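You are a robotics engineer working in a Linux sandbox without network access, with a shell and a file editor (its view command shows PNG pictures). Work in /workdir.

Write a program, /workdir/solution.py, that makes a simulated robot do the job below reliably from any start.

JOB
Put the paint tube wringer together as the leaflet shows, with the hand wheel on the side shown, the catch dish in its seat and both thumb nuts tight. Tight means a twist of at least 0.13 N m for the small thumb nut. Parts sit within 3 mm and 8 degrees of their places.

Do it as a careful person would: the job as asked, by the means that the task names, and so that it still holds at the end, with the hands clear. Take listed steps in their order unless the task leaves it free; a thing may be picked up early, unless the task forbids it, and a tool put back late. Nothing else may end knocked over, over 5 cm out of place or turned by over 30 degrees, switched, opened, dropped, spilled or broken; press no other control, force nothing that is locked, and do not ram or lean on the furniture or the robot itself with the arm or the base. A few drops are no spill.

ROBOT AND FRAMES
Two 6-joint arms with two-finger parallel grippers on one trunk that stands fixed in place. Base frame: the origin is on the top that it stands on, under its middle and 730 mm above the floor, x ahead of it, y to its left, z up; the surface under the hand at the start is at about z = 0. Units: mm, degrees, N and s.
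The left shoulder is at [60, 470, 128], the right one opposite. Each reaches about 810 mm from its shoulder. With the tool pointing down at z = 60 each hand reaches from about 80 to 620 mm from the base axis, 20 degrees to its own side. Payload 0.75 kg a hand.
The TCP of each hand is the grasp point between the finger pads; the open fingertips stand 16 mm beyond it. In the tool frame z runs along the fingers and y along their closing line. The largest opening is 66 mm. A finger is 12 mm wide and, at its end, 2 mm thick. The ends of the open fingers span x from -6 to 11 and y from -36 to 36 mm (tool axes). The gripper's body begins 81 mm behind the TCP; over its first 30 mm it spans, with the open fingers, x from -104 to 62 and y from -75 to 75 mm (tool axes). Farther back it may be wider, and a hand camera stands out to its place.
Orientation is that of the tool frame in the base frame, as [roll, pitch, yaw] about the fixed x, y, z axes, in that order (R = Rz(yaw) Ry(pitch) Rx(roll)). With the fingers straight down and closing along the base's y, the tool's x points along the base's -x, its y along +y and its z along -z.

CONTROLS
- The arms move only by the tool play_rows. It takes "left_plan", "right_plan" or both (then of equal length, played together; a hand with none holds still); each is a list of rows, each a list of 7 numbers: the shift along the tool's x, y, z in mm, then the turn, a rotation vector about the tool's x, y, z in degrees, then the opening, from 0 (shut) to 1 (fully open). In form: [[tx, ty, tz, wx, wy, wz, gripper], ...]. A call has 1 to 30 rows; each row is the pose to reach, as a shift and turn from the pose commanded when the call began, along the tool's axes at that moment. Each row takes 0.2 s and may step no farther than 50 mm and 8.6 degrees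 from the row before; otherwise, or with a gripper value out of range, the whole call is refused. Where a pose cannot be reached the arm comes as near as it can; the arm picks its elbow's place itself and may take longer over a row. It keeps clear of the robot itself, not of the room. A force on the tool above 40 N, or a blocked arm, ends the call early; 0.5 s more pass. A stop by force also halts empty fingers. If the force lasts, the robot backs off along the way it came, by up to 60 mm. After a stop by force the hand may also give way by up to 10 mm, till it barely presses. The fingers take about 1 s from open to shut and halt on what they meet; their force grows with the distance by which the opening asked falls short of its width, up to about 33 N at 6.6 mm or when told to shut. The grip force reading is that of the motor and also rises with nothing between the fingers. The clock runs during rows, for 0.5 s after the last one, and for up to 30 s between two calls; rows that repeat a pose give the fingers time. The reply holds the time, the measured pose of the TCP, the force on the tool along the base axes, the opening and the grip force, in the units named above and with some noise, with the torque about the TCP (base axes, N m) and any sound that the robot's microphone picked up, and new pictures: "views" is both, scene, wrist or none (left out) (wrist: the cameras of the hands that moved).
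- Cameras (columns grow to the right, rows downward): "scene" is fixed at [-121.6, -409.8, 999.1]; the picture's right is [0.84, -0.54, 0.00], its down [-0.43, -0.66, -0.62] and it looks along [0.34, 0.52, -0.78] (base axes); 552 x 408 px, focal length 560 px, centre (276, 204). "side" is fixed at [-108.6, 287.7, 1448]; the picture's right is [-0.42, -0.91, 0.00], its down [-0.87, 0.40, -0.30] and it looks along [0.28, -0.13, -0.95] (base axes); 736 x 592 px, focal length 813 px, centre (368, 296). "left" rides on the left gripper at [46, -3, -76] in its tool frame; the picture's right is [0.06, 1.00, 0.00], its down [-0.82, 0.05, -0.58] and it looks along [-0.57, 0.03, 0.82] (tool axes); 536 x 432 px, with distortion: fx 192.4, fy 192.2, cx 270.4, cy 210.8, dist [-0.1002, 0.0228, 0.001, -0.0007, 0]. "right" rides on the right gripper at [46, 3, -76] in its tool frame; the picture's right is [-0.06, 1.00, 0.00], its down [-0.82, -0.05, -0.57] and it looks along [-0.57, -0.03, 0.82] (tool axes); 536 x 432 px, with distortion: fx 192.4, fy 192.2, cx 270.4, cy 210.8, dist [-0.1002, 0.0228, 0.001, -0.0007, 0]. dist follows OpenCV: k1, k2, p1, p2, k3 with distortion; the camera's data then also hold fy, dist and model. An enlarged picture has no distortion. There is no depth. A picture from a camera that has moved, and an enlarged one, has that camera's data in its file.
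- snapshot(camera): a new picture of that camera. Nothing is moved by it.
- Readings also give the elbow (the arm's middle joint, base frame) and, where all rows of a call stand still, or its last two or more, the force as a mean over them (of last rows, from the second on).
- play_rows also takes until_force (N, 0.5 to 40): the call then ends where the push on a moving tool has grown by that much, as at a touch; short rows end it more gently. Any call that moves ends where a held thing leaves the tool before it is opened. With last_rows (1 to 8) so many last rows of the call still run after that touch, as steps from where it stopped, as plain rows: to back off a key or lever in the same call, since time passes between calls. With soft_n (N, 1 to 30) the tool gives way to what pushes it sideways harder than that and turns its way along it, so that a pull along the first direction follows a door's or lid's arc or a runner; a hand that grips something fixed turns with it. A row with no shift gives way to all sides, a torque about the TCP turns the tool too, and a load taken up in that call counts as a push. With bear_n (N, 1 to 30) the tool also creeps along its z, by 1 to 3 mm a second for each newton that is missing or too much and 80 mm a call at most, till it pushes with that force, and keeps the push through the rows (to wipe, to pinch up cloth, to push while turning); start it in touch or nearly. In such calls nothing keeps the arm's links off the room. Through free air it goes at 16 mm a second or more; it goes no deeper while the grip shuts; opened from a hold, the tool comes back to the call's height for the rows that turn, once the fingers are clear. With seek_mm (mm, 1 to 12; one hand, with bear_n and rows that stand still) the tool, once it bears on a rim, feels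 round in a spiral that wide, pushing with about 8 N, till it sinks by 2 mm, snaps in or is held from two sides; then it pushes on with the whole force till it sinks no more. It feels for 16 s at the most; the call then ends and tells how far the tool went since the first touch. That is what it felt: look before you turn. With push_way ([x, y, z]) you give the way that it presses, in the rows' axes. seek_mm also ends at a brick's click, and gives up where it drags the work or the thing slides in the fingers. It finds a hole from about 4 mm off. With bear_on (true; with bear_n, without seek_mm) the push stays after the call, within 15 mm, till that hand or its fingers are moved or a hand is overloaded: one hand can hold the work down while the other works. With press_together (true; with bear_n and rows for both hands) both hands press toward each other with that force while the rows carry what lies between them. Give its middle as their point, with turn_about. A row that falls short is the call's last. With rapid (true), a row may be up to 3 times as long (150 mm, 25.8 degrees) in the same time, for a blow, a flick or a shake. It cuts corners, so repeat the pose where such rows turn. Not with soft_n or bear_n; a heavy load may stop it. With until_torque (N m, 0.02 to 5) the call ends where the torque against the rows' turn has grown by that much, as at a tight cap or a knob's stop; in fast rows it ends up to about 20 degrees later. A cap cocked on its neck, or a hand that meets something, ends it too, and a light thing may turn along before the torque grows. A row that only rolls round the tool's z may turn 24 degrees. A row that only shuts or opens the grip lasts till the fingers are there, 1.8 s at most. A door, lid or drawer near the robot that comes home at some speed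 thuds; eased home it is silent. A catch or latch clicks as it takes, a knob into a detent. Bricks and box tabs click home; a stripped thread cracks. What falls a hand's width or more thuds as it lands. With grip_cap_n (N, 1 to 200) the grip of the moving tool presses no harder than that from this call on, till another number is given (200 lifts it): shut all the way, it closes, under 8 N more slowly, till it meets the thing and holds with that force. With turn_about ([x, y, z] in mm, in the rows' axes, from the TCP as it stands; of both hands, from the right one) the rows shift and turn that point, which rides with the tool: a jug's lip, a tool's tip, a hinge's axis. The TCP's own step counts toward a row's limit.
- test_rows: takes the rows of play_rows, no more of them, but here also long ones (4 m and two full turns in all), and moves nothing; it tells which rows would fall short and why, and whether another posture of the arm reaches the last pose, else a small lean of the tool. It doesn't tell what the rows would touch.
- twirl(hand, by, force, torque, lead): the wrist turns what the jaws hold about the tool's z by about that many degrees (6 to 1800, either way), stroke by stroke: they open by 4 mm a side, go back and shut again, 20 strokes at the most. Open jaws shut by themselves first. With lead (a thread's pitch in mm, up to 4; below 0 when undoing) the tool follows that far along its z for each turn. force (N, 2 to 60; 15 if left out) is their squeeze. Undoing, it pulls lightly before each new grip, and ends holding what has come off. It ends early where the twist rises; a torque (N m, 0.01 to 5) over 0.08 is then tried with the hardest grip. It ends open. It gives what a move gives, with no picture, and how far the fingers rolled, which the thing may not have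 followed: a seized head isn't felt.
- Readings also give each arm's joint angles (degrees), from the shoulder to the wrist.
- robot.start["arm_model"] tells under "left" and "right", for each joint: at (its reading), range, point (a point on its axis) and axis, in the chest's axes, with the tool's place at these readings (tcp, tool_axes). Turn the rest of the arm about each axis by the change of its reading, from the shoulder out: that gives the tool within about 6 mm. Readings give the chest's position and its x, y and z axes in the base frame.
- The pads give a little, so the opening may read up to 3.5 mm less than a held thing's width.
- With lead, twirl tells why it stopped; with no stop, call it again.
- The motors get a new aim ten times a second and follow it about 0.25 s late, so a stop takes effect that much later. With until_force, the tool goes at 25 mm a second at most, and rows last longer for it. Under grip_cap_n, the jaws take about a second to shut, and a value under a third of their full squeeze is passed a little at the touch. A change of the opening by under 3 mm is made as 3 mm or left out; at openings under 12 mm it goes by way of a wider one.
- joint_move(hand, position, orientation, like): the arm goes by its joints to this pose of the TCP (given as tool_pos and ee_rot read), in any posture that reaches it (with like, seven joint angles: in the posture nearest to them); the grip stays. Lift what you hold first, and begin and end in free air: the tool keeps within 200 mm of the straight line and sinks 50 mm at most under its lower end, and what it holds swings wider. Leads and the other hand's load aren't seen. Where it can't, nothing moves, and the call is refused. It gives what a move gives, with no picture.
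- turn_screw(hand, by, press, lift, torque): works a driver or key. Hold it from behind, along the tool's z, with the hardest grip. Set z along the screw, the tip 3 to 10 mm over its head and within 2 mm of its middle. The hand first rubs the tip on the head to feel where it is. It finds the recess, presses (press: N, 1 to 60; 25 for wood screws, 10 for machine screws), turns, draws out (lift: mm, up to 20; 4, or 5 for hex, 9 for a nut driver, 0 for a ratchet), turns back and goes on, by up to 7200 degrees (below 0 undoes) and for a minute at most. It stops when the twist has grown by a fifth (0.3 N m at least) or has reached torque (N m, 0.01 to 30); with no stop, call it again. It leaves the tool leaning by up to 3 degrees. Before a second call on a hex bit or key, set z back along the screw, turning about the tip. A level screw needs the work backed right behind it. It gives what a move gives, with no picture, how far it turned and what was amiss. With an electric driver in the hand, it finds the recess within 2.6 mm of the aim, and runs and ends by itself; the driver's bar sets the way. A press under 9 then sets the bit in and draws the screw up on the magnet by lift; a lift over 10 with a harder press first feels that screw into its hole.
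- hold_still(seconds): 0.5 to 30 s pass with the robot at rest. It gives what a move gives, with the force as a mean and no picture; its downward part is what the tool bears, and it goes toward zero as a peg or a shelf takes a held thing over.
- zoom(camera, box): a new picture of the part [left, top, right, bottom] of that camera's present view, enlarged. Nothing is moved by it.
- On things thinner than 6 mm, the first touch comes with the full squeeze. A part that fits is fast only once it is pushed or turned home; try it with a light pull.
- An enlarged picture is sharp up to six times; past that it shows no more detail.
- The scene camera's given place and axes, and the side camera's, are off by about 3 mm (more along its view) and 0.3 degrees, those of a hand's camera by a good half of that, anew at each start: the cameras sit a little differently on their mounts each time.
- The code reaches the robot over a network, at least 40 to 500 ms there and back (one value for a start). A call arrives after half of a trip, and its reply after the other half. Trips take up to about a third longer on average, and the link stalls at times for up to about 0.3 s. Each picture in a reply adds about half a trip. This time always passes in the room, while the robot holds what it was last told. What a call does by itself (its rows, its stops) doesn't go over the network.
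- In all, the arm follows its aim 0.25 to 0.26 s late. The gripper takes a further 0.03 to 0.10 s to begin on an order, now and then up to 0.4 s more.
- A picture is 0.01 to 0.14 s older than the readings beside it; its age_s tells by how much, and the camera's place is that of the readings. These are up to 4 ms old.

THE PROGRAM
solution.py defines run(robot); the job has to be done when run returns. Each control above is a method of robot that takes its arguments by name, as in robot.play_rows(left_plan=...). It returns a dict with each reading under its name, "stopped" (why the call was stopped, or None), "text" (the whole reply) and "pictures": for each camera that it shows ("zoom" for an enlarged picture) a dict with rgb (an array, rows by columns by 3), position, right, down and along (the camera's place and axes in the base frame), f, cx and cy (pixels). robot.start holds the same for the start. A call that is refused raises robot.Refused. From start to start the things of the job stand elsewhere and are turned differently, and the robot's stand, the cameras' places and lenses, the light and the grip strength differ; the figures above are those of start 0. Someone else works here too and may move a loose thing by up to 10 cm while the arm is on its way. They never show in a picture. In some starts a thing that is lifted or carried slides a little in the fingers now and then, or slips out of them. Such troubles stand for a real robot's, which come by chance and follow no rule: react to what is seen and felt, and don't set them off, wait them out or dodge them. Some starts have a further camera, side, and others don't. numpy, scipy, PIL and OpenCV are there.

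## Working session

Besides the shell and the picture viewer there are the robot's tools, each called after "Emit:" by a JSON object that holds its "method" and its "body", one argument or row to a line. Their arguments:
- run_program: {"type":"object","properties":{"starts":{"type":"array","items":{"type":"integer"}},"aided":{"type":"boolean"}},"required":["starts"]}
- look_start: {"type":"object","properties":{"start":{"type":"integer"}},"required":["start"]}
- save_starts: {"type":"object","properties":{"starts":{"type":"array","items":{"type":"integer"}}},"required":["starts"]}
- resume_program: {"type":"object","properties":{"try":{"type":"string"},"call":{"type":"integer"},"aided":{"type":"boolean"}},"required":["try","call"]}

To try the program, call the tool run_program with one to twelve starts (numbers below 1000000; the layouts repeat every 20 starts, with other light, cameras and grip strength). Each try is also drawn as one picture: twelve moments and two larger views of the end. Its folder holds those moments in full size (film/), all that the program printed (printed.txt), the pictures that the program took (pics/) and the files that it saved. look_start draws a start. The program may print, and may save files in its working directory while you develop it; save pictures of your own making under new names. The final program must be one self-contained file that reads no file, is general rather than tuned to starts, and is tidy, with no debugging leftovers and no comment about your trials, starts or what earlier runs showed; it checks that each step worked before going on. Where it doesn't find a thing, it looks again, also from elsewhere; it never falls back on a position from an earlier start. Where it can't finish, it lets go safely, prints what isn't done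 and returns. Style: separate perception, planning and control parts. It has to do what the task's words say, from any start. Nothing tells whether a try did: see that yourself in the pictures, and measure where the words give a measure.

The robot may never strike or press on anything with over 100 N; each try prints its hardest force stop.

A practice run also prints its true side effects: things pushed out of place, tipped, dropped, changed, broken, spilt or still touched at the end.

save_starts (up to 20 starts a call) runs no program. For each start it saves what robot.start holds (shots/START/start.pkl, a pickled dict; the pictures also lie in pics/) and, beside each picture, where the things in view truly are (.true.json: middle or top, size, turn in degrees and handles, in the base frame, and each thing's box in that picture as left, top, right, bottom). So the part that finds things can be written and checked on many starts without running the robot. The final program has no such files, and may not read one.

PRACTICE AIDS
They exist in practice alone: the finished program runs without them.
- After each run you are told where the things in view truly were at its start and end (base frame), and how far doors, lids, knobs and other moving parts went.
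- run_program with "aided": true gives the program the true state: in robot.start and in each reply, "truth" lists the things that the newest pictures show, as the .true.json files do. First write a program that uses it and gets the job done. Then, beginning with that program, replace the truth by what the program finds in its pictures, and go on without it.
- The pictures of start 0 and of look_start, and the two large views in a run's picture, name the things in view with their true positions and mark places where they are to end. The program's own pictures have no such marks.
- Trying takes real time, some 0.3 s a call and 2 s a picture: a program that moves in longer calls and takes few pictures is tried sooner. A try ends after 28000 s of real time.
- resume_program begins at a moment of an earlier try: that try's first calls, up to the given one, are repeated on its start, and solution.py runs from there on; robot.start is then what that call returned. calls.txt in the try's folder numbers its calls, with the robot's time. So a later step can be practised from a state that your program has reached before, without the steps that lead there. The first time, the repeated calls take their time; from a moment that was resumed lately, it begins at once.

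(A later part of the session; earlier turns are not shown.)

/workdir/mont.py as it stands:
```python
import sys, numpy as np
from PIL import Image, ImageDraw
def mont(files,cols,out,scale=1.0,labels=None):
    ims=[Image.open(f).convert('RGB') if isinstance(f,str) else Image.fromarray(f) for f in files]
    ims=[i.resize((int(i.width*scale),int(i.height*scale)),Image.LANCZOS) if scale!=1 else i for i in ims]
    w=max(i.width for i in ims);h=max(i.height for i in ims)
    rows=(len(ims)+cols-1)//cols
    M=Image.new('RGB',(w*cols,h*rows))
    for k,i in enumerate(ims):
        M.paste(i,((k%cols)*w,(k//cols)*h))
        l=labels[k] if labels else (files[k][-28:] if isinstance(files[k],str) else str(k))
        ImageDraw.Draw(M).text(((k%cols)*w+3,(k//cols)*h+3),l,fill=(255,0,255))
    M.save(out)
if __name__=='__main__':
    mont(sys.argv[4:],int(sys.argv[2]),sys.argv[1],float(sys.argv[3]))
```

View /workdir/v/a.png

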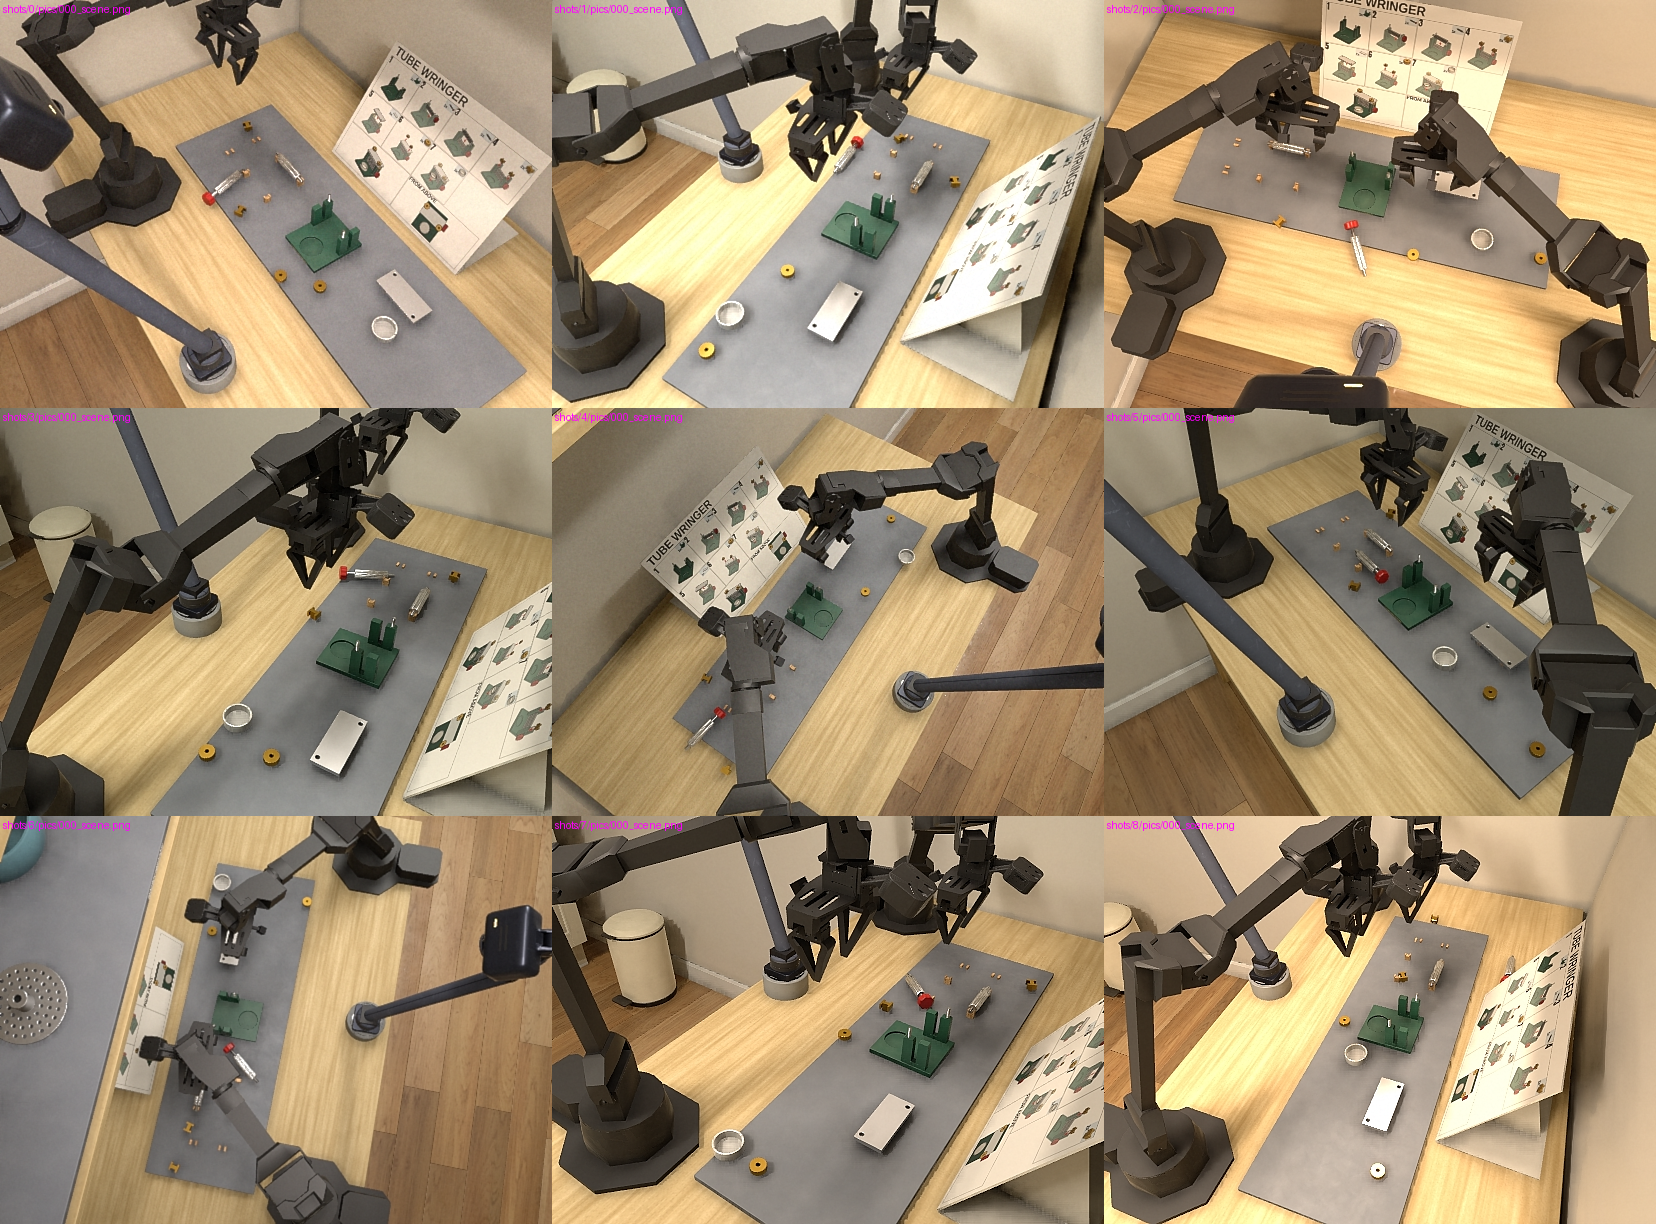

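View /workdir/v/b.png

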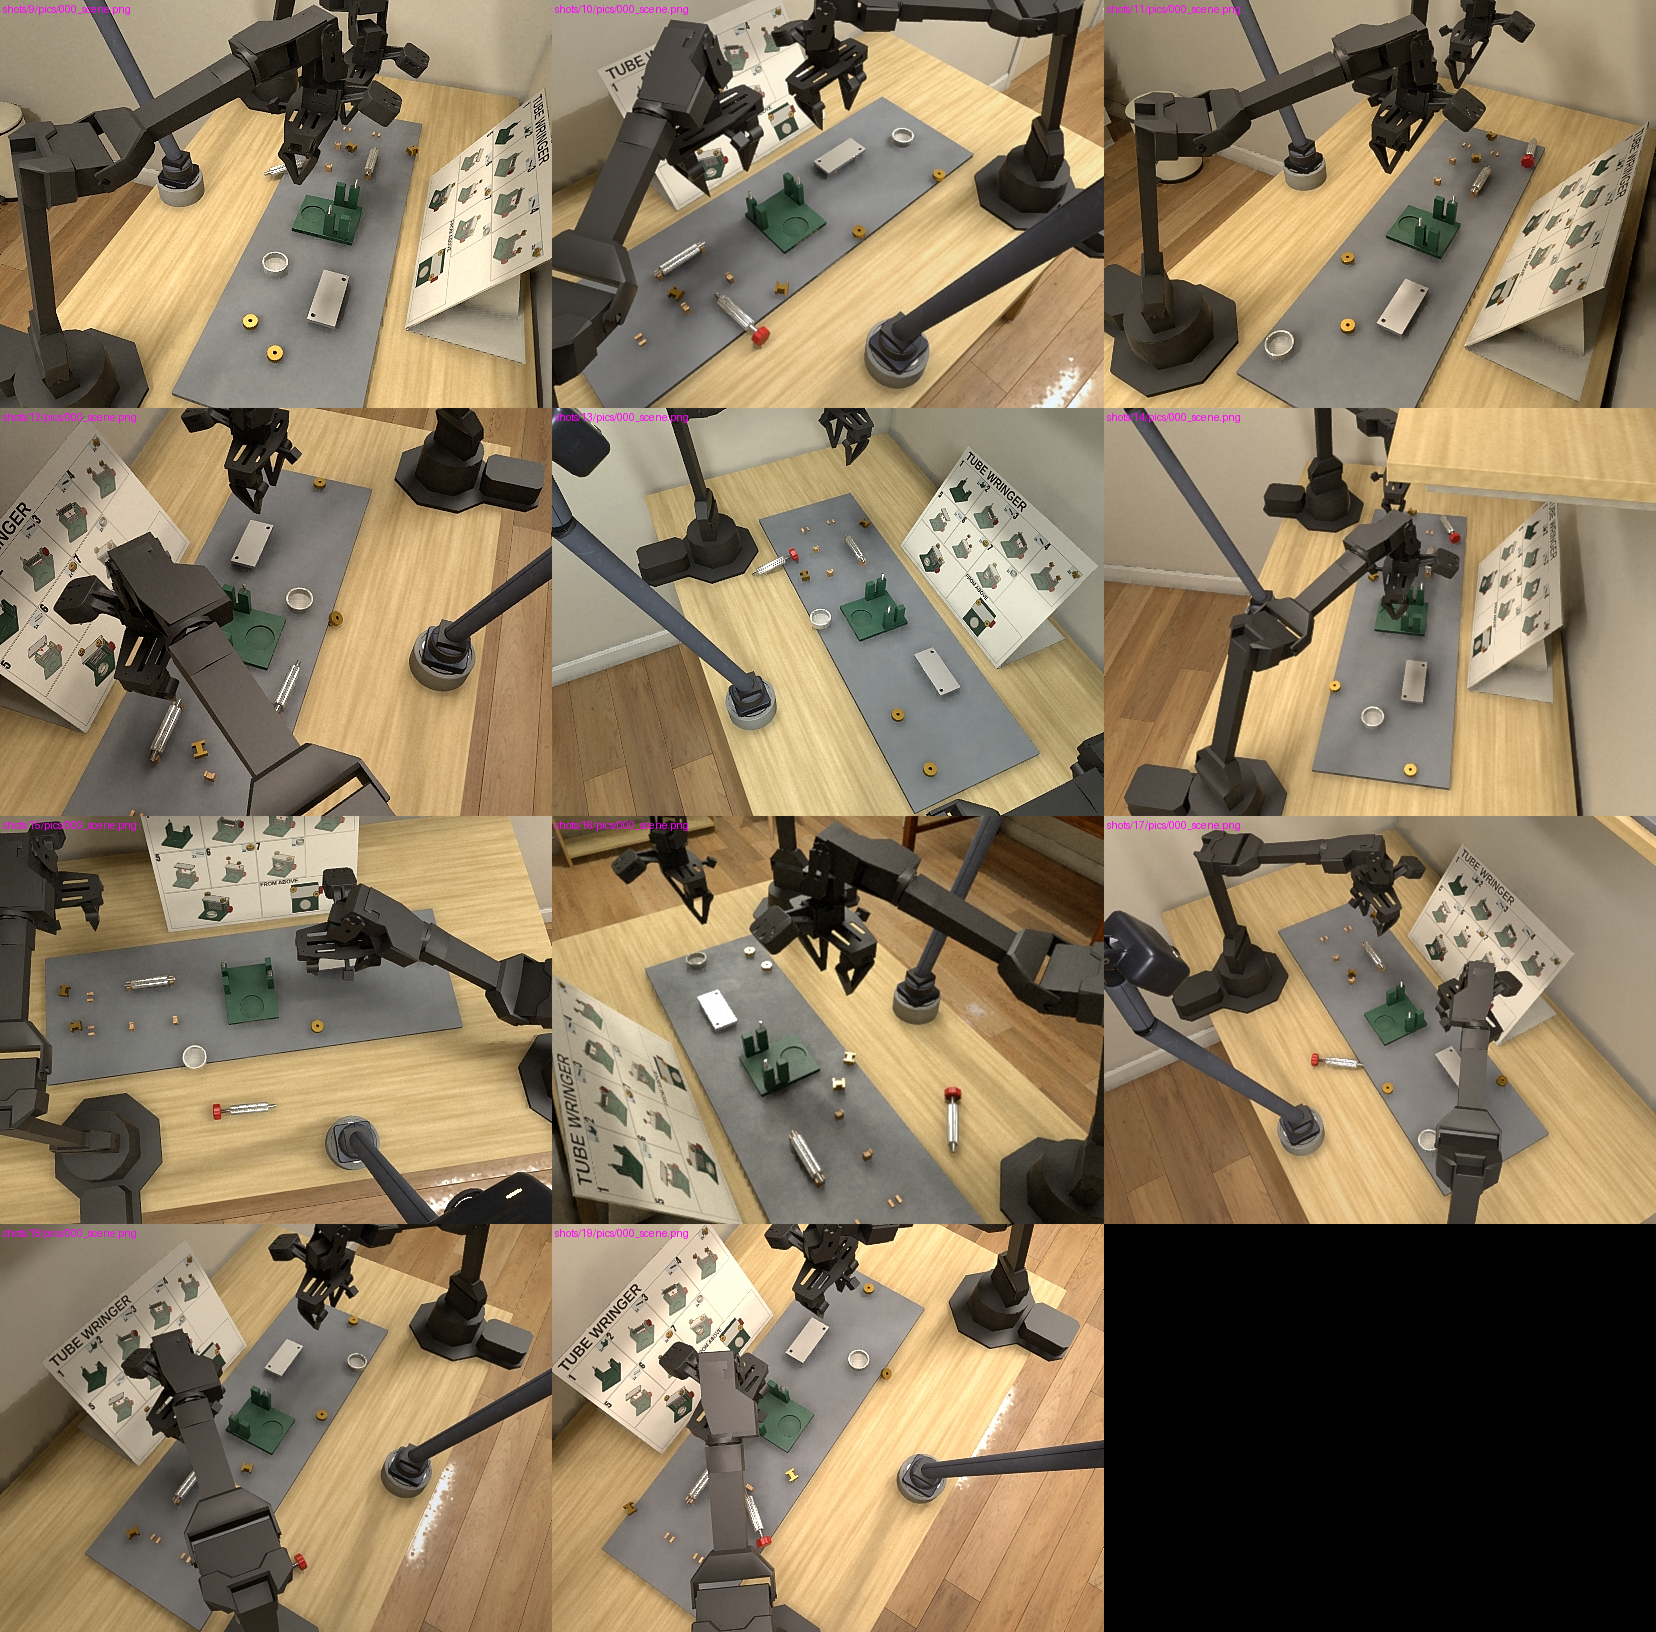

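```bash
cd /workdir; python3 - <<'E'
import json,pickle,glob
for i in range(20):
    T={}
    for f in glob.glob(f'shots/{i}/pics/*.true.json'):
        for t in json.load(open(f))['things']:
            T[(t['name'],tuple(t['centre']))]=t
    s=''
    for (n,c),t in sorted(T.items()):
        ab={'bearing block':'B','bridge bar':'Br','catch dish':'D','hand wheel roller':'W','plain roller':'P','small thumb nut':'N','wringer frame':'F','tube wringer board':'bd'}.get(n,n)
        if ab=='bd': continue
        if 'leaf' in ab: ab='L'
        s+=f" {ab}({c[0]:.0f},{c[1]:.0f},{c[2]:.0f}"+(f"|{t['yaw']:.0f}" if ab not in 'DN' else '')+(f" t{t['tilt']}" if t['tilt'] else '')+')'
    print(i,s)
E
cat > solution.py <<'E'
import numpy as np
from PIL import Image
def proj(p,P):
    d=np.array(P,float)-p['position']
    z=d@p['along']
    return p['cx']+p['f']*(d@p['right'])/z, p['cy']+p['f']*(d@p['down'])/z, p['f']/z
def run(robot):
    s=robot.start
    print(s['truth'])
    print([m for m in dir(robot) if not m.startswith('_')])
    for k,box in enumerate([[150,20,420,250],[180,70,300,170],[280,30,400,130],[190,130,310,240],[290,90,410,200]]):
        r=robot.zoom(camera='side',box=box)
        z=r['pictures']['zoom']
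        print({a:(b if a!='rgb' else b.shape) for a,b in z.items()}, r['text'][:200])
    for t in s['truth']:
        if 'board' in t['name']: continue
        for cam in ['scene','side']:
            u,v,sc=proj(s['pictures'][cam],t['centre'])
            h=max(t['size'])*0.75*sc+10
            r=robot.zoom(camera=cam,box=[int(u-h),int(v-h),int(u+h),int(v+h)])
            z=r['pictures']['zoom']
            print(t['name'],cam,h*2,z['rgb'].shape,z['f'],r.get('time'))
E
```

```text
0  B(225,265,22|30) B(377,485,22|-106) Br(385,-90,26|-90) D(309,-123,21) W(236,350,22|-164) P(385,310,30|-90 t10) N(210,81,19) N(262,18,19) F(334,105,56|-90)
1  B(286,261,22|-119) B(455,177,22|121) Br(385,-240,26|-90) D(231,-336,21) W(205,138,25|91 t4) P(384,160,30|-90 t10) N(238,-407,19) N(265,-209,19) L(603,-21,133|-91) F(334,-45,56|-90)
2  B(204,274,22|154) B(454,345,22|-179) Br(385,-90,26|-90) D(271,-170,21) W(187,90,19|30 t12) P(384,310,30|-90 t10) N(202,-31,19) N(260,-301,19) L(606,68,133|-89) F(334,105,56|-90)
3  B(209,119,22|-11) B(423,395,22|-92) Br(385,-140,26|-90) D(220,-180,21) W(249,304,25|-151 t15) P(385,260,30|-90 t10) N(216,-259,19) N(306,-216,19) L(598,39,133|-91) F(334,55,56|-90)
4  B(289,406,11|77 t90) B(466,259,22|-168) Br(385,-240,26|-90) D(203,-339,21) W(391,362,24|-99 t5) P(384,160,30|-90 t10) N(247,-178,19) N(307,-434,19) L(604,-64,133|-92) F(334,-45,56|-90)
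5  B(252,217,22|123) B(477,380,22|-145) Br(385,-90,26|-90) D(281,-49,21) W(320,257,25|-94 t4) P(384,310,30|-90 t10) N(280,-286,19) N(296,-158,19) L(617,113,133|-90) F(334,105,56|-90)
6  B(393,355,22|-103) B(407,457,22|-13) Br(385,-140,26|-90) D(452,-311,21) W(293,172,25|-38 t4) P(384,260,30|-90 t10) N(211,-302,19) N(449,-169,19) L(613,86,133|-89) F(334,55,56|-90)
7  B(232,37,22|3) B(454,285,22|-66) Br(385,-240,26|-90) D(211,-411,21) W(254,131,25|-44 t15) P(385,160,30|-90 t10) N(211,-87,19) N(273,-415,19) L(611,-112,133|-90) F(334,-45,56|-90)
8  B(308,122,22|-60) B(315,408,10|5 t90) Br(385,-240,26|-90) D(288,-144,21) W(557,255,13|-90 t40) P(385,160,30|-90 t10) N(227,-63,19) N(419,-368,19) L(602,-65,133|-92) F(334,-45,56|-90)
9  B(328,255,22|-17) B(470,290,22|-136) Br(385,-190,26|-90) D(271,-146,21) W(208,138,23|39 t9) P(385,210,30|-90 t10) N(272,-277,19) N(330,-319,19) L(618,16,133|-90) F(334,5,56|-90)
10  B(214,61,22|-138) B(329,203,22|-159) Br(385,-240,26|-90) D(336,-388,21) W(223,146,22|-175 t11) P(384,160,30|-90 t10) N(206,-358,19) N(213,-128,19) L(610,-111,133|-88) F(334,-45,56|-90)
11  B(344,238,22|-160) B(345,348,22|-16) Br(385,-240,26|-90) D(238,-406,21) W(453,334,25|-83 t4) P(385,160,30|-90 t10) N(236,-188,19) N(318,-320,19) L(605,-42,133|-91) F(334,-45,56|-90)
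12  B(218,260,22|137) B(324,273,22|-54) Br(385,-140,26|-90) D(261,-41,21) W(231,139,25|86 t4) P(384,260,30|-90 t10) N(191,-31,10 t34) N(308,-346,19) L(607,88,133|-90) F(334,55,56|-90)
13  B(233,279,22|-98) B(452,388,22|116) Br(385,-90,26|-90) D(216,142,21) W(180,352,18|2 t11) P(385,310,30|-90 t10) N(262,-145,19) N(263,-269,19) L(611,84,133|-89) F(334,105,56|-90)
14  B(243,179,22|53) B(316,467,22|154) Br(385,-140,26|-90) D(306,-245,21) W(427,412,25|-66 t162) P(385,260,30|-90 t10) N(209,-176,19) N(399,-353,19) L(609,76,133|-92) F(334,55,56|-90)
15  B(311,518,22|-84) B(392,540,22|-14) Br(385,-40,26|-90) D(211,283,21) W(96,197,13|88 t113) P(384,360,30|-90 t10) N(241,27,19) N(365,-225,19) L(602,104,133|-90) F(334,155,56|-90)
16  B(213,67,22|-131) B(263,110,22|-28) Br(385,-190,26|-90) D(365,-377,21) W(124,270,13|-130 t53) P(385,210,30|-90 t10) N(229,-275,19) N(241,-347,19) L(603,40,133|-93) F(334,5,56|-90)
17  B(307,337,22|149) B(463,489,22|116) Br(385,-40,26|-90) D(233,-160,21) W(151,119,16|144 t24) P(384,360,30|-90 t10) N(219,-4,19) N(462,-119,19) L(611,182,133|-89) F(334,155,56|-90)
18  B(299,166,22|18) B(419,404,22|-121) Br(385,-140,26|-90) D(223,-222,21) W(130,328,13|-121 t12) P(384,260,30|-90 t10) N(225,-39,19) N(292,-348,19) L(602,65,133|-92) F(334,55,56|-90)
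19  B(235,145,22|-24) B(478,387,22|-21) Br(385,-140,26|-90) D(259,-163,21) W(249,261,25|146 t15) P(385,260,30|-90 t10) N(191,-174,10 t34) N(340,-340,19) L(598,47,133|-91) F(334,55,56|-90)
```

Emit:
{"method": "run_program", "body": {
  "starts": [0],
  "aided": true
}}

```text
start 0: the program ran to its end; ended at 12 s after 23 calls; force stops 0; side effects: none; picture: runs/003_start0/film.png
truly, at the start (base frame, mm): hand wheel roller middle [236.0, 350.0, 22.0], turned -164.0 degrees; plain roller middle [385.0, 310.0, 30.0], turned -90.0 degrees; bearing block middle [377.0, 485.0, 22.0], turned -106.0 degrees; bearing block middle [225.0, 265.0, 22.0], turned 30.0 degrees; bridge bar middle [385.0, -90.0, 26.0], turned -90.0 degrees; catch dish middle [309.0, -123.0, 21.0], turned -127.0 degrees; small thumb nut middle [262.0, 18.0, 19.0], turned -175.0 degrees; small thumb nut middle [210.0, 81.0, 19.0], turned -129.0 degrees; wringer frame middle [334.0, 105.0, 56.0], turned -90.0 degrees; tube wringer board middle [340.0, 105.0, 15.0], turned -90.0 degrees
truly, at the end (base frame, mm): hand wheel roller middle [236.0, 350.0, 22.0], turned -164.0 degrees; plain roller middle [385.0, 310.0, 30.0], turned -90.0 degrees; bearing block middle [377.0, 485.0, 22.0], turned -106.0 degrees; bearing block middle [225.0, 265.0, 22.0], turned 30.0 degrees; bridge bar middle [385.0, -90.0, 26.0], turned -90.0 degrees; catch dish middle [309.0, -123.0, 21.0], turned -127.0 degrees; small thumb nut middle [262.0, 18.0, 19.0], turned -175.0 degrees; small thumb nut middle [210.0, 81.0, 19.0], turned -129.0 degrees; wringer frame middle [334.0, 105.0, 56.0], turned -90.0 degrees; tube wringer board middle [340.0, 105.0, 15.0], turned -90.0 degrees
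]), 'f': 2093.2, 'cx': 581.6, 'cy': 710.4, 'age_s': 0.034, 'rgb': (592, 736, 3)} 2.57 times; it has an f, cx and cy of its own
{'position': array([-108.6,  287.7, 1448. ]), 'right': array([-0.4154, -0.9096,  0.    ]), 'down': array([-0.8666,  0.3957, -0.3038]), 'along': array([ 0.2764, -0.1262, -0.9527]), 'f': 4814.5, 'cx': 1125.8, 'cy': 1337.9, 'age_s': 0.044, 'rgb': (592, 736, 3)} 5.92 times; it has an f, cx and cy of its own
{'position': array([-108.6,  287.7, 1448. ]), 'right': array([-0.4154, -0.9096,  0.    ]), 'down': array([-0.8666,  0.3957, -0.3038]), 'along': array([ 0.2764, -0.1262, -0.9527]), 'f': 4814.5, 'cx': 533.8, 'cy': 1574.7, 'age_s': 0.031, 'rgb': (592, 736, 3)} 5.92 times; it has an f, cx and cy of its own
{'position': array([-108.6,  287.7, 1448. ]), 'right': array([-0.4154, -0.9096,  0.    ]), 'down': array([-0.8666,  0.3957, -0.3038]), 'along': array([ 0.2764, -0.1262, -0.9527]), 'f': 4376.8, 'cx': 1003.1, 'cy': 893.4, 'age_s': 0.028, 'rgb': (592, 736, 3)} 5.38 times; it has an f, cx and cy of its own
{'position': array([-108.6,  287.7, 1448. ]), 'right': array([-0.4154, -0.9096,  0.    ]), 'down': array([-0.8666,  0.3957, -0.3038]), 'along': array([ 0.2764, -0.1262, -0.9527]), 'f': 4376.8, 'cx': 464.9, 'cy': 1108.7, 'age_s': 0.028, 'rgb': (592, 736, 3)} 5.38 times; it has an f, cx and cy of its own
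hand wheel roller scene 101.278568253536 (408, 552, 3) 2264.1 None
hand wheel roller side 124.62002804025724 (592, 736, 3) 3882.6 None
plain roller scene 88.23958307769827 (408, 552, 3) 2598.6 None
plain roller side 107.10727320440685 (592, 736, 3) 4457.8 None
bearing block scene 32.60299908656229 (408, 552, 3) 6929.6 None
bearing block side 37.453137121511475 (592, 736, 3) 13012.1 None
bearing block scene 34.301363132149795 (408, 552, 3) 6533.7 None
bearing block side 37.62421754244525 (592, 736, 3) 12669.6 None
bridge bar scene 104.05739761678088 (408, 552, 3) 2198.8 None
bridge bar side 107.20518905397714 (592, 736, 3) 4499.5 None
catch dish scene 58.02972011884429 (408, 552, 3) 3942.7 None
catch dish side 58.35421501148565 (592, 736, 3) 8300.8 None
small thumb nut scene 39.509628636970035 (408, 552, 3) 5863.5 None
small thumb nut side 41.1757526786489 (592, 736, 3) 11742.6 None
small thumb nut scene 39.24704218540107 (408, 552, 3) 5863.5 None
small thumb nut side 41.49611676930647 (592, 736, 3) 11742.6 None
wringer frame scene 109.77230910080313 (408, 552, 3) 2078.9 None
wringer frame side 122.79896885309581 (592, 736, 3) 3914.2 None
```

```bash
cd /workdir; ls runs/003_start0 runs/003_start0/pics; head -c 2500 runs/003_start0/printed.txt | tail -c 900; cat runs/003_start0/calls.txt | head
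```

```text
runs/003_start0:
calls.txt
film
film.png
pics
printed.txt
solution.py

runs/003_start0/pics:
000_left.json
000_left.png
000_right.json
000_right.png
000_scene.json
000_scene.png
000_side.json
000_side.png
001_zoom.json
001_zoom.png
002_zoom.json
002_zoom.png
003_zoom.json
003_zoom.png
004_zoom.json
004_zoom.png
005_zoom.json
005_zoom.png
006_zoom.json
006_zoom.png
007_zoom.json
007_zoom.png
008_zoom.json
008_zoom.png
009_zoom.json
009_zoom.png
010_zoom.json
010_zoom.png
011_zoom.json
011_zoom.png
013_zoom.json
013_zoom.png
014_zoom.json
014_zoom.png
015_zoom.json
015_zoom.png
016_zoom.json
016_zoom.png
017_zoom.json
017_zoom.png
018_zoom.json
018_zoom.png
019_zoom.json
019_zoom.png
020_zoom.json
020_zoom.png
021_zoom.json
021_zoom.png
022_zoom.json
022_zoom.png
024_zoom.json
024_zoom.png
025_zoom.json
025_zoom.png
1262, -0.9527]), 'f': 2093.2, 'cx': 581.6, 'cy': 710.4, 'age_s': 0.034, 'rgb': (592, 736, 3)} 2.57 times; it has an f, cx and cy of its own
{'position': array([-108.6,  287.7, 1448. ]), 'right': array([-0.4154, -0.9096,  0.    ]), 'down': array([-0.8666,  0.3957, -0.3038]), 'along': array([ 0.2764, -0.1262, -0.9527]), 'f': 4814.5, 'cx': 1125.8, 'cy': 1337.9, 'age_s': 0.044, 'rgb': (592, 736, 3)} 5.92 times; it has an f, cx and cy of its own
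{'position': array([-108.6,  287.7, 1448. ]), 'right': array([-0.4154, -0.9096,  0.    ]), 'down': array([-0.8666,  0.3957, -0.3038]), 'along': array([ 0.2764, -0.1262, -0.9527]), 'f': 4814.5, 'cx': 533.8, 'cy': 1574.7, 'age_s': 0.031, 'rgb': (592, 736, 3)} 5.92 times; it has an f, cx and cy of its own
{'position': array([-108.6,  287.7, 1448. ]), 'right': array([-0.4154, -0.9096,  0.    ]), 'down': array([-0.8666,  0.3957, -0.3038]), 'along': array([1 0.2 s zoom
2 0.7 s zoom
3 1.2 s zoom
4 1.8 s zoom
5 2.2 s zoom
6 2.8 s zoom
7 3.3 s zoom
8 3.8 s zoom
9 4.3 s zoom
10 4.8 s zoom
```

View /workdir/runs/003_start0/pics/001_zoom.png

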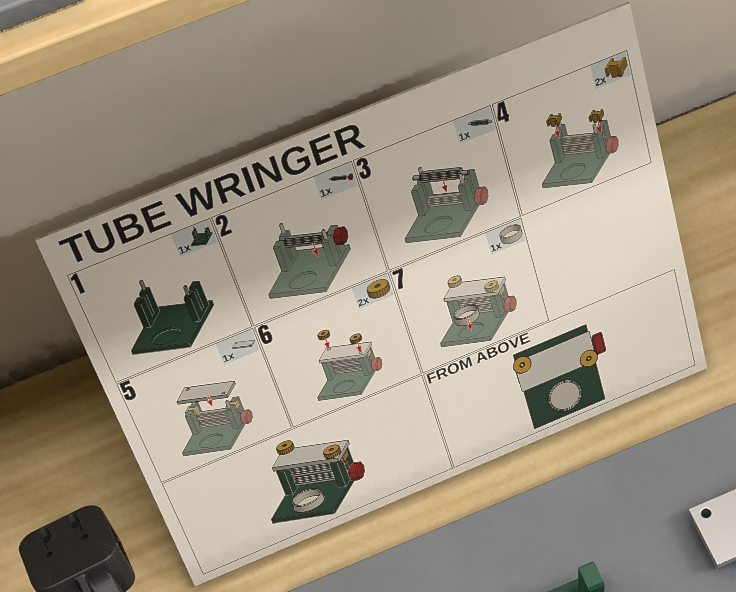

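```bash
cd /workdir; P=runs/003_start0/pics; python3 mont.py v/a.png 2 1 $P/002_zoom.png $P/003_zoom.png $P/004_zoom.png $P/005_zoom.png;  python3 mont.py v/b.png 4 0.65 $P/00[6-9]_zoom.png $P/01*_zoom.png $P/020_zoom.png $P/02[45]_zoom.png
```

```text
(no output)
```

View /workdir/v/a.png

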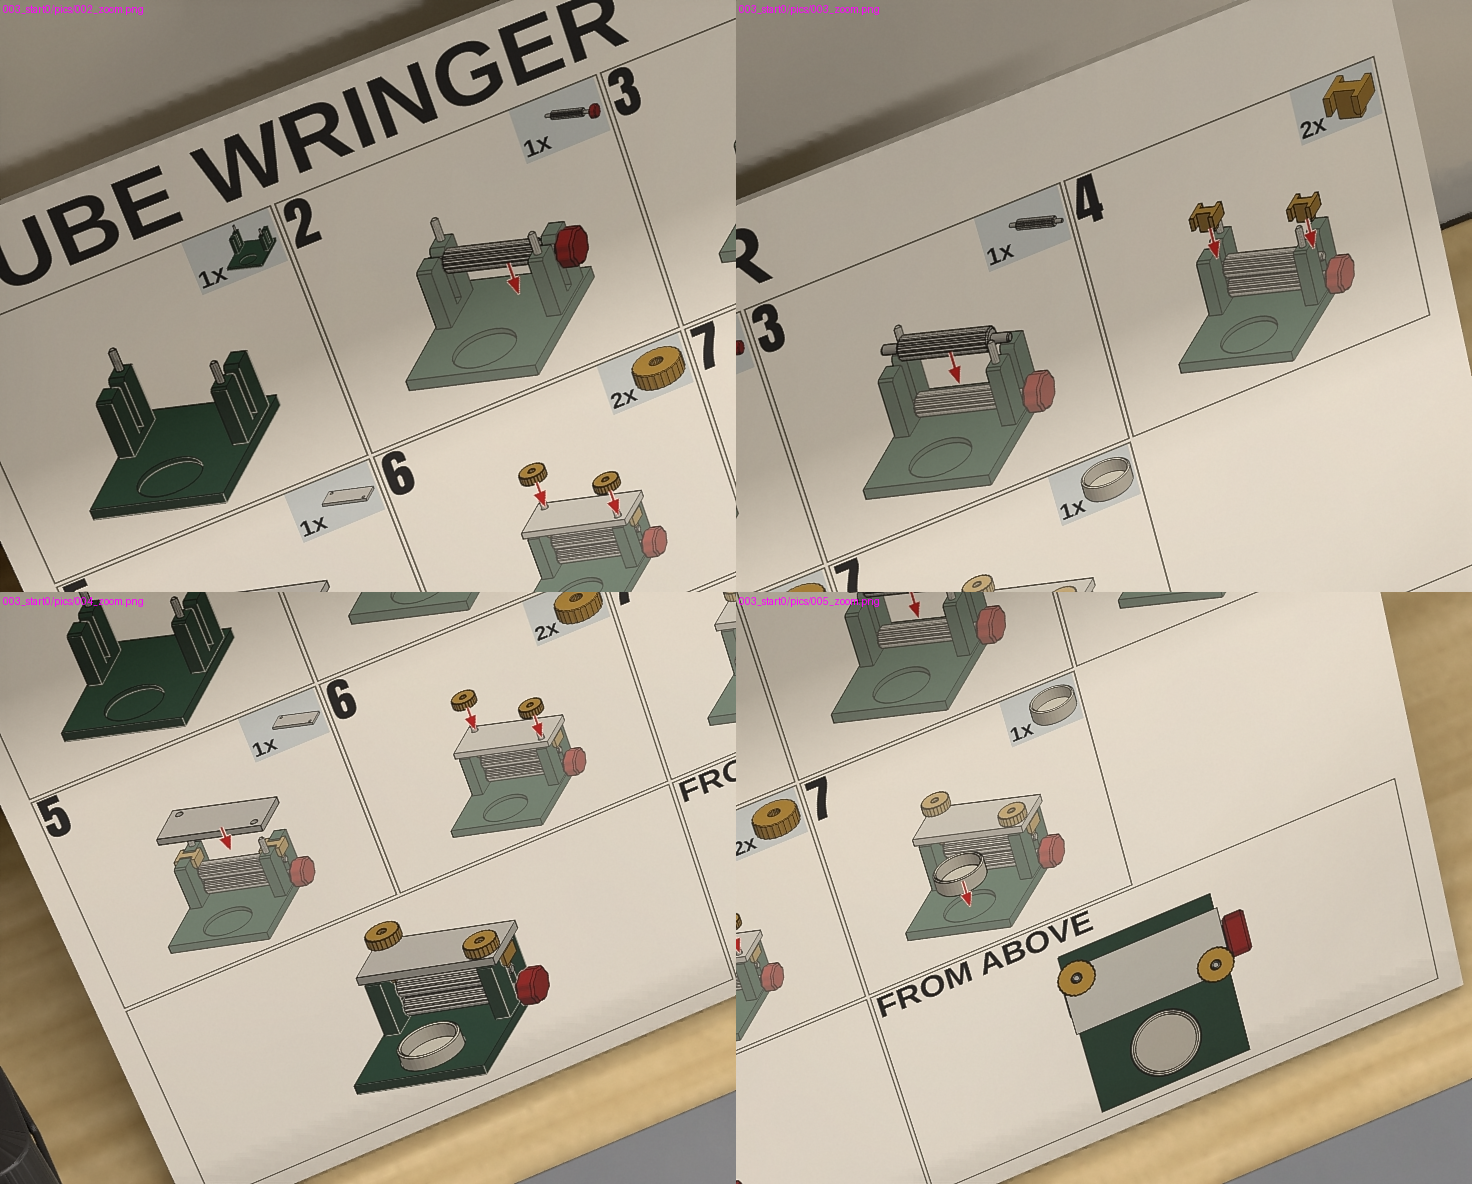

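View /workdir/v/b.png

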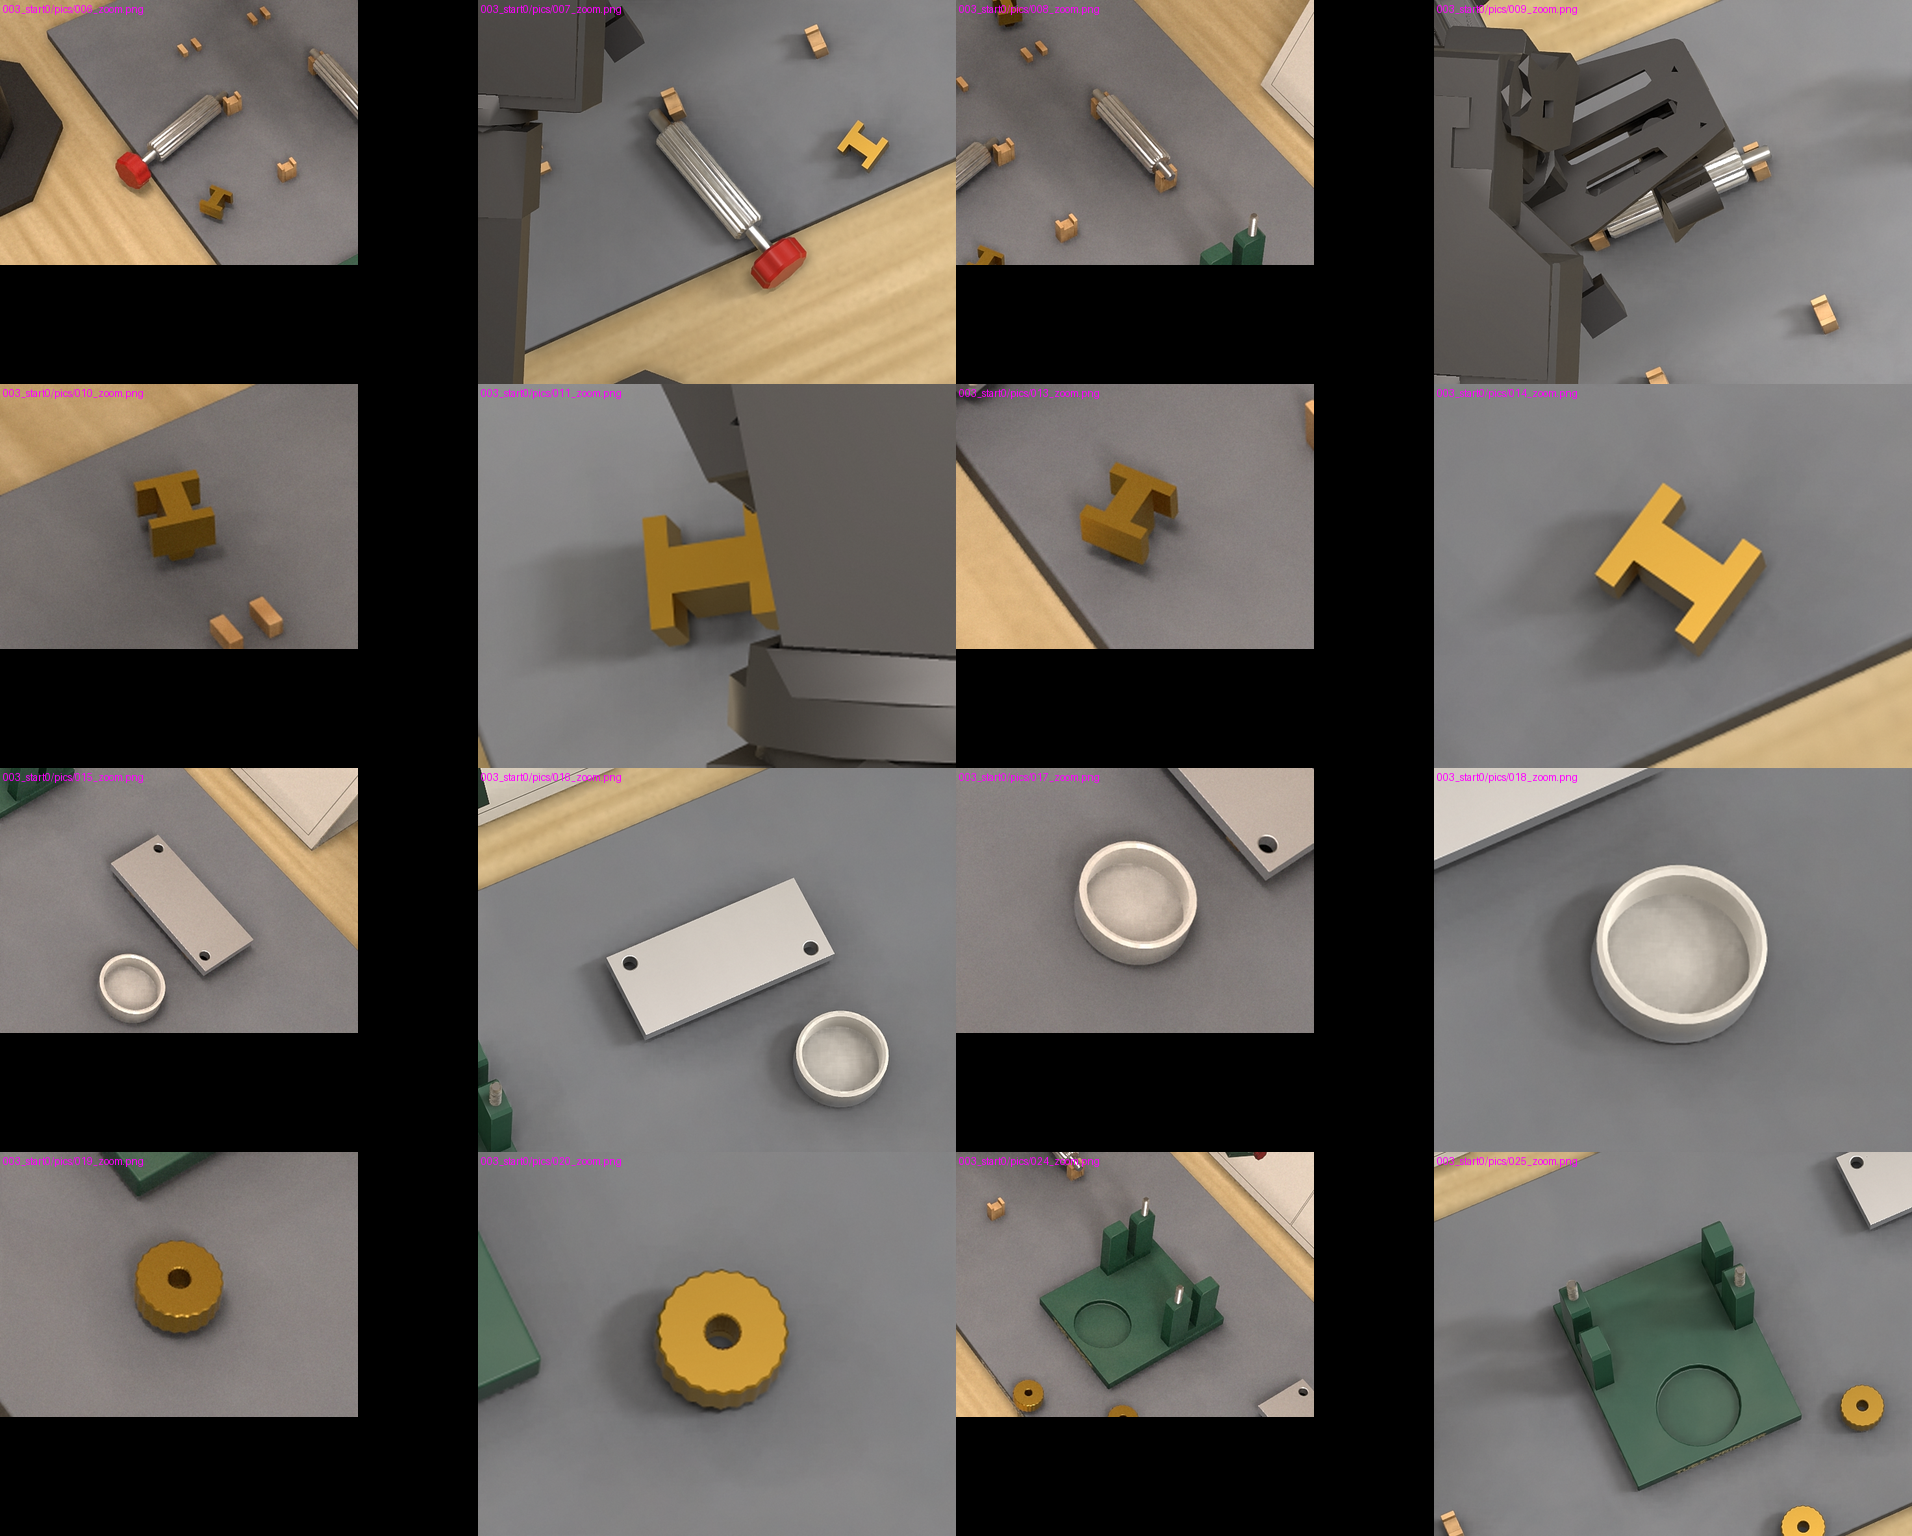

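```bash
cd /workdir; mkdir -p exp; cat > exp/base.py <<'E'
import pickle, time
import numpy as np
from scipy.spatial.transform import Rotation as Rot
LOG=[]
class Rec:
    def __init__(s,robot): s.r=robot; s.last=dict(robot.start); LOG.append(('start',{},robot.start))
    def __getattr__(s,n):
        def f(**k):
            r=getattr(s.r,n)(**k); LOG.append((n,k,r))
            if 'time' in r: s.last.update(r)
            return r
        return f
def save(): pickle.dump(LOG,open('log.pkl','wb'))
def down(yaw):
    "tool pointing down, tool x heading yaw in base"
    return Rot.from_euler('xyz',[180,0,yaw],degrees=True).as_matrix()
def pose(R,h):
    return Rot.from_euler('xyz',R.last[h+'_ee_rot'],degrees=True).as_matrix(), np.array(R.last[h+'_tool_pos'],float)
def go(R,h,p,M,g=1.0,it=2,step=30,**k):
    for i in range(it):
        M0,p0=pose(R,h)
        d=M0.T@(np.array(p,float)-p0); w=np.degrees(Rot.from_matrix(M0.T@M).as_rotvec())
        n=int(min(28,max(1,np.ceil(max(np.linalg.norm(d)/step,np.linalg.norm(w)/8)))))
        rows=[[*map(float,d*(j+1)/n),*map(float,w*(j+1)/n),g] for j in range(n)]
        rows+= [rows[-1]]
        r=R.play_rows(**{h+'_plan':rows},**k)
    return r
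def proj(p,P):
    d=np.array(P,float)-p['position']
    z=d@p['along']
    return p['cx']+p['f']*(d@p['right'])/z, p['cy']+p['f']*(d@p['down'])/z, p['f']/z
def zoomat(R,cam,P,half):
    p=R.r.start['pictures'][cam]; u,v,sc=proj(p,P); h=half*sc; H,W=p['rgb'].shape[:2]; w=h*W/H
    return R.zoom(camera=cam,box=[int(u-w),int(v-h),int(u+w),int(v+h)])
E
cat > exp/e1.py <<'E'
def run(robot):
    R=Rec(robot)
    T={t['name']:t for t in robot.start['truth']}
    F=np.array(T['wringer frame']['centre'])
    t0=time.time()
    r=R.test_rows(left_plan=[[0,0,10,0,0,0,1],[-900,0,10,0,0,0,1]]); print(r)
    r=go(R,'right',[300,-450,250],down(180)); print(r['text']); print(r.keys())
    go(R,'left',[300,450,250],down(180))
    for c in ['scene','side']: R.snapshot(camera=c); zoomat(R,c,F,85)
    for yaw,p in [(180,[340,F[1],200]),(180,[370,F[1],135]),(90,[370,F[1],200]),(90,[370,F[1],130]),(135,[370,F[1],130])]:
        r=go(R,'left',p,down(yaw),it=3); print(r['time'],r['left_tool_pos'],r['left_ee_rot'],r['left_force'],r['left_joint angles'])
        R.snapshot(camera='left')
        r=R.zoom(camera='left',box=[134,30,402,246])
    print({k:v for k,v in r['pictures']['zoom'].items() if k!='rgb'})
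    go(R,'left',[370,F[1],130],down(90),it=3)
    for g in [0.72,0.39,0.3,0]:
        r=R.play_rows(left_plan=[[0,0,0,0,0,0,g]],views='wrist'); print(g,r['time'],r['left_opening'],r['left_grip_force'])
    r=R.zoom(camera='left',box=[201,120,335,228])
    for c in ['scene','side']: zoomat(R,c,[370,F[1],150],85)
    for ax in range(3):
        print('axis',ax)
        for s in [1]*6+[-1]*10+[1]*4:
            row=[0]*7; row[ax]=s*(-1 if ax==2 else 1)
            r=R.play_rows(left_plan=[row]); print(s,r['time'],r['left_tool_pos'],r['left_ee_rot'],r['left_force'],r['left_joint angles'])
    print(time.time()-t0)
    save()
E
cat exp/base.py exp/e1.py > solution.py
```

```text
(no output)
```

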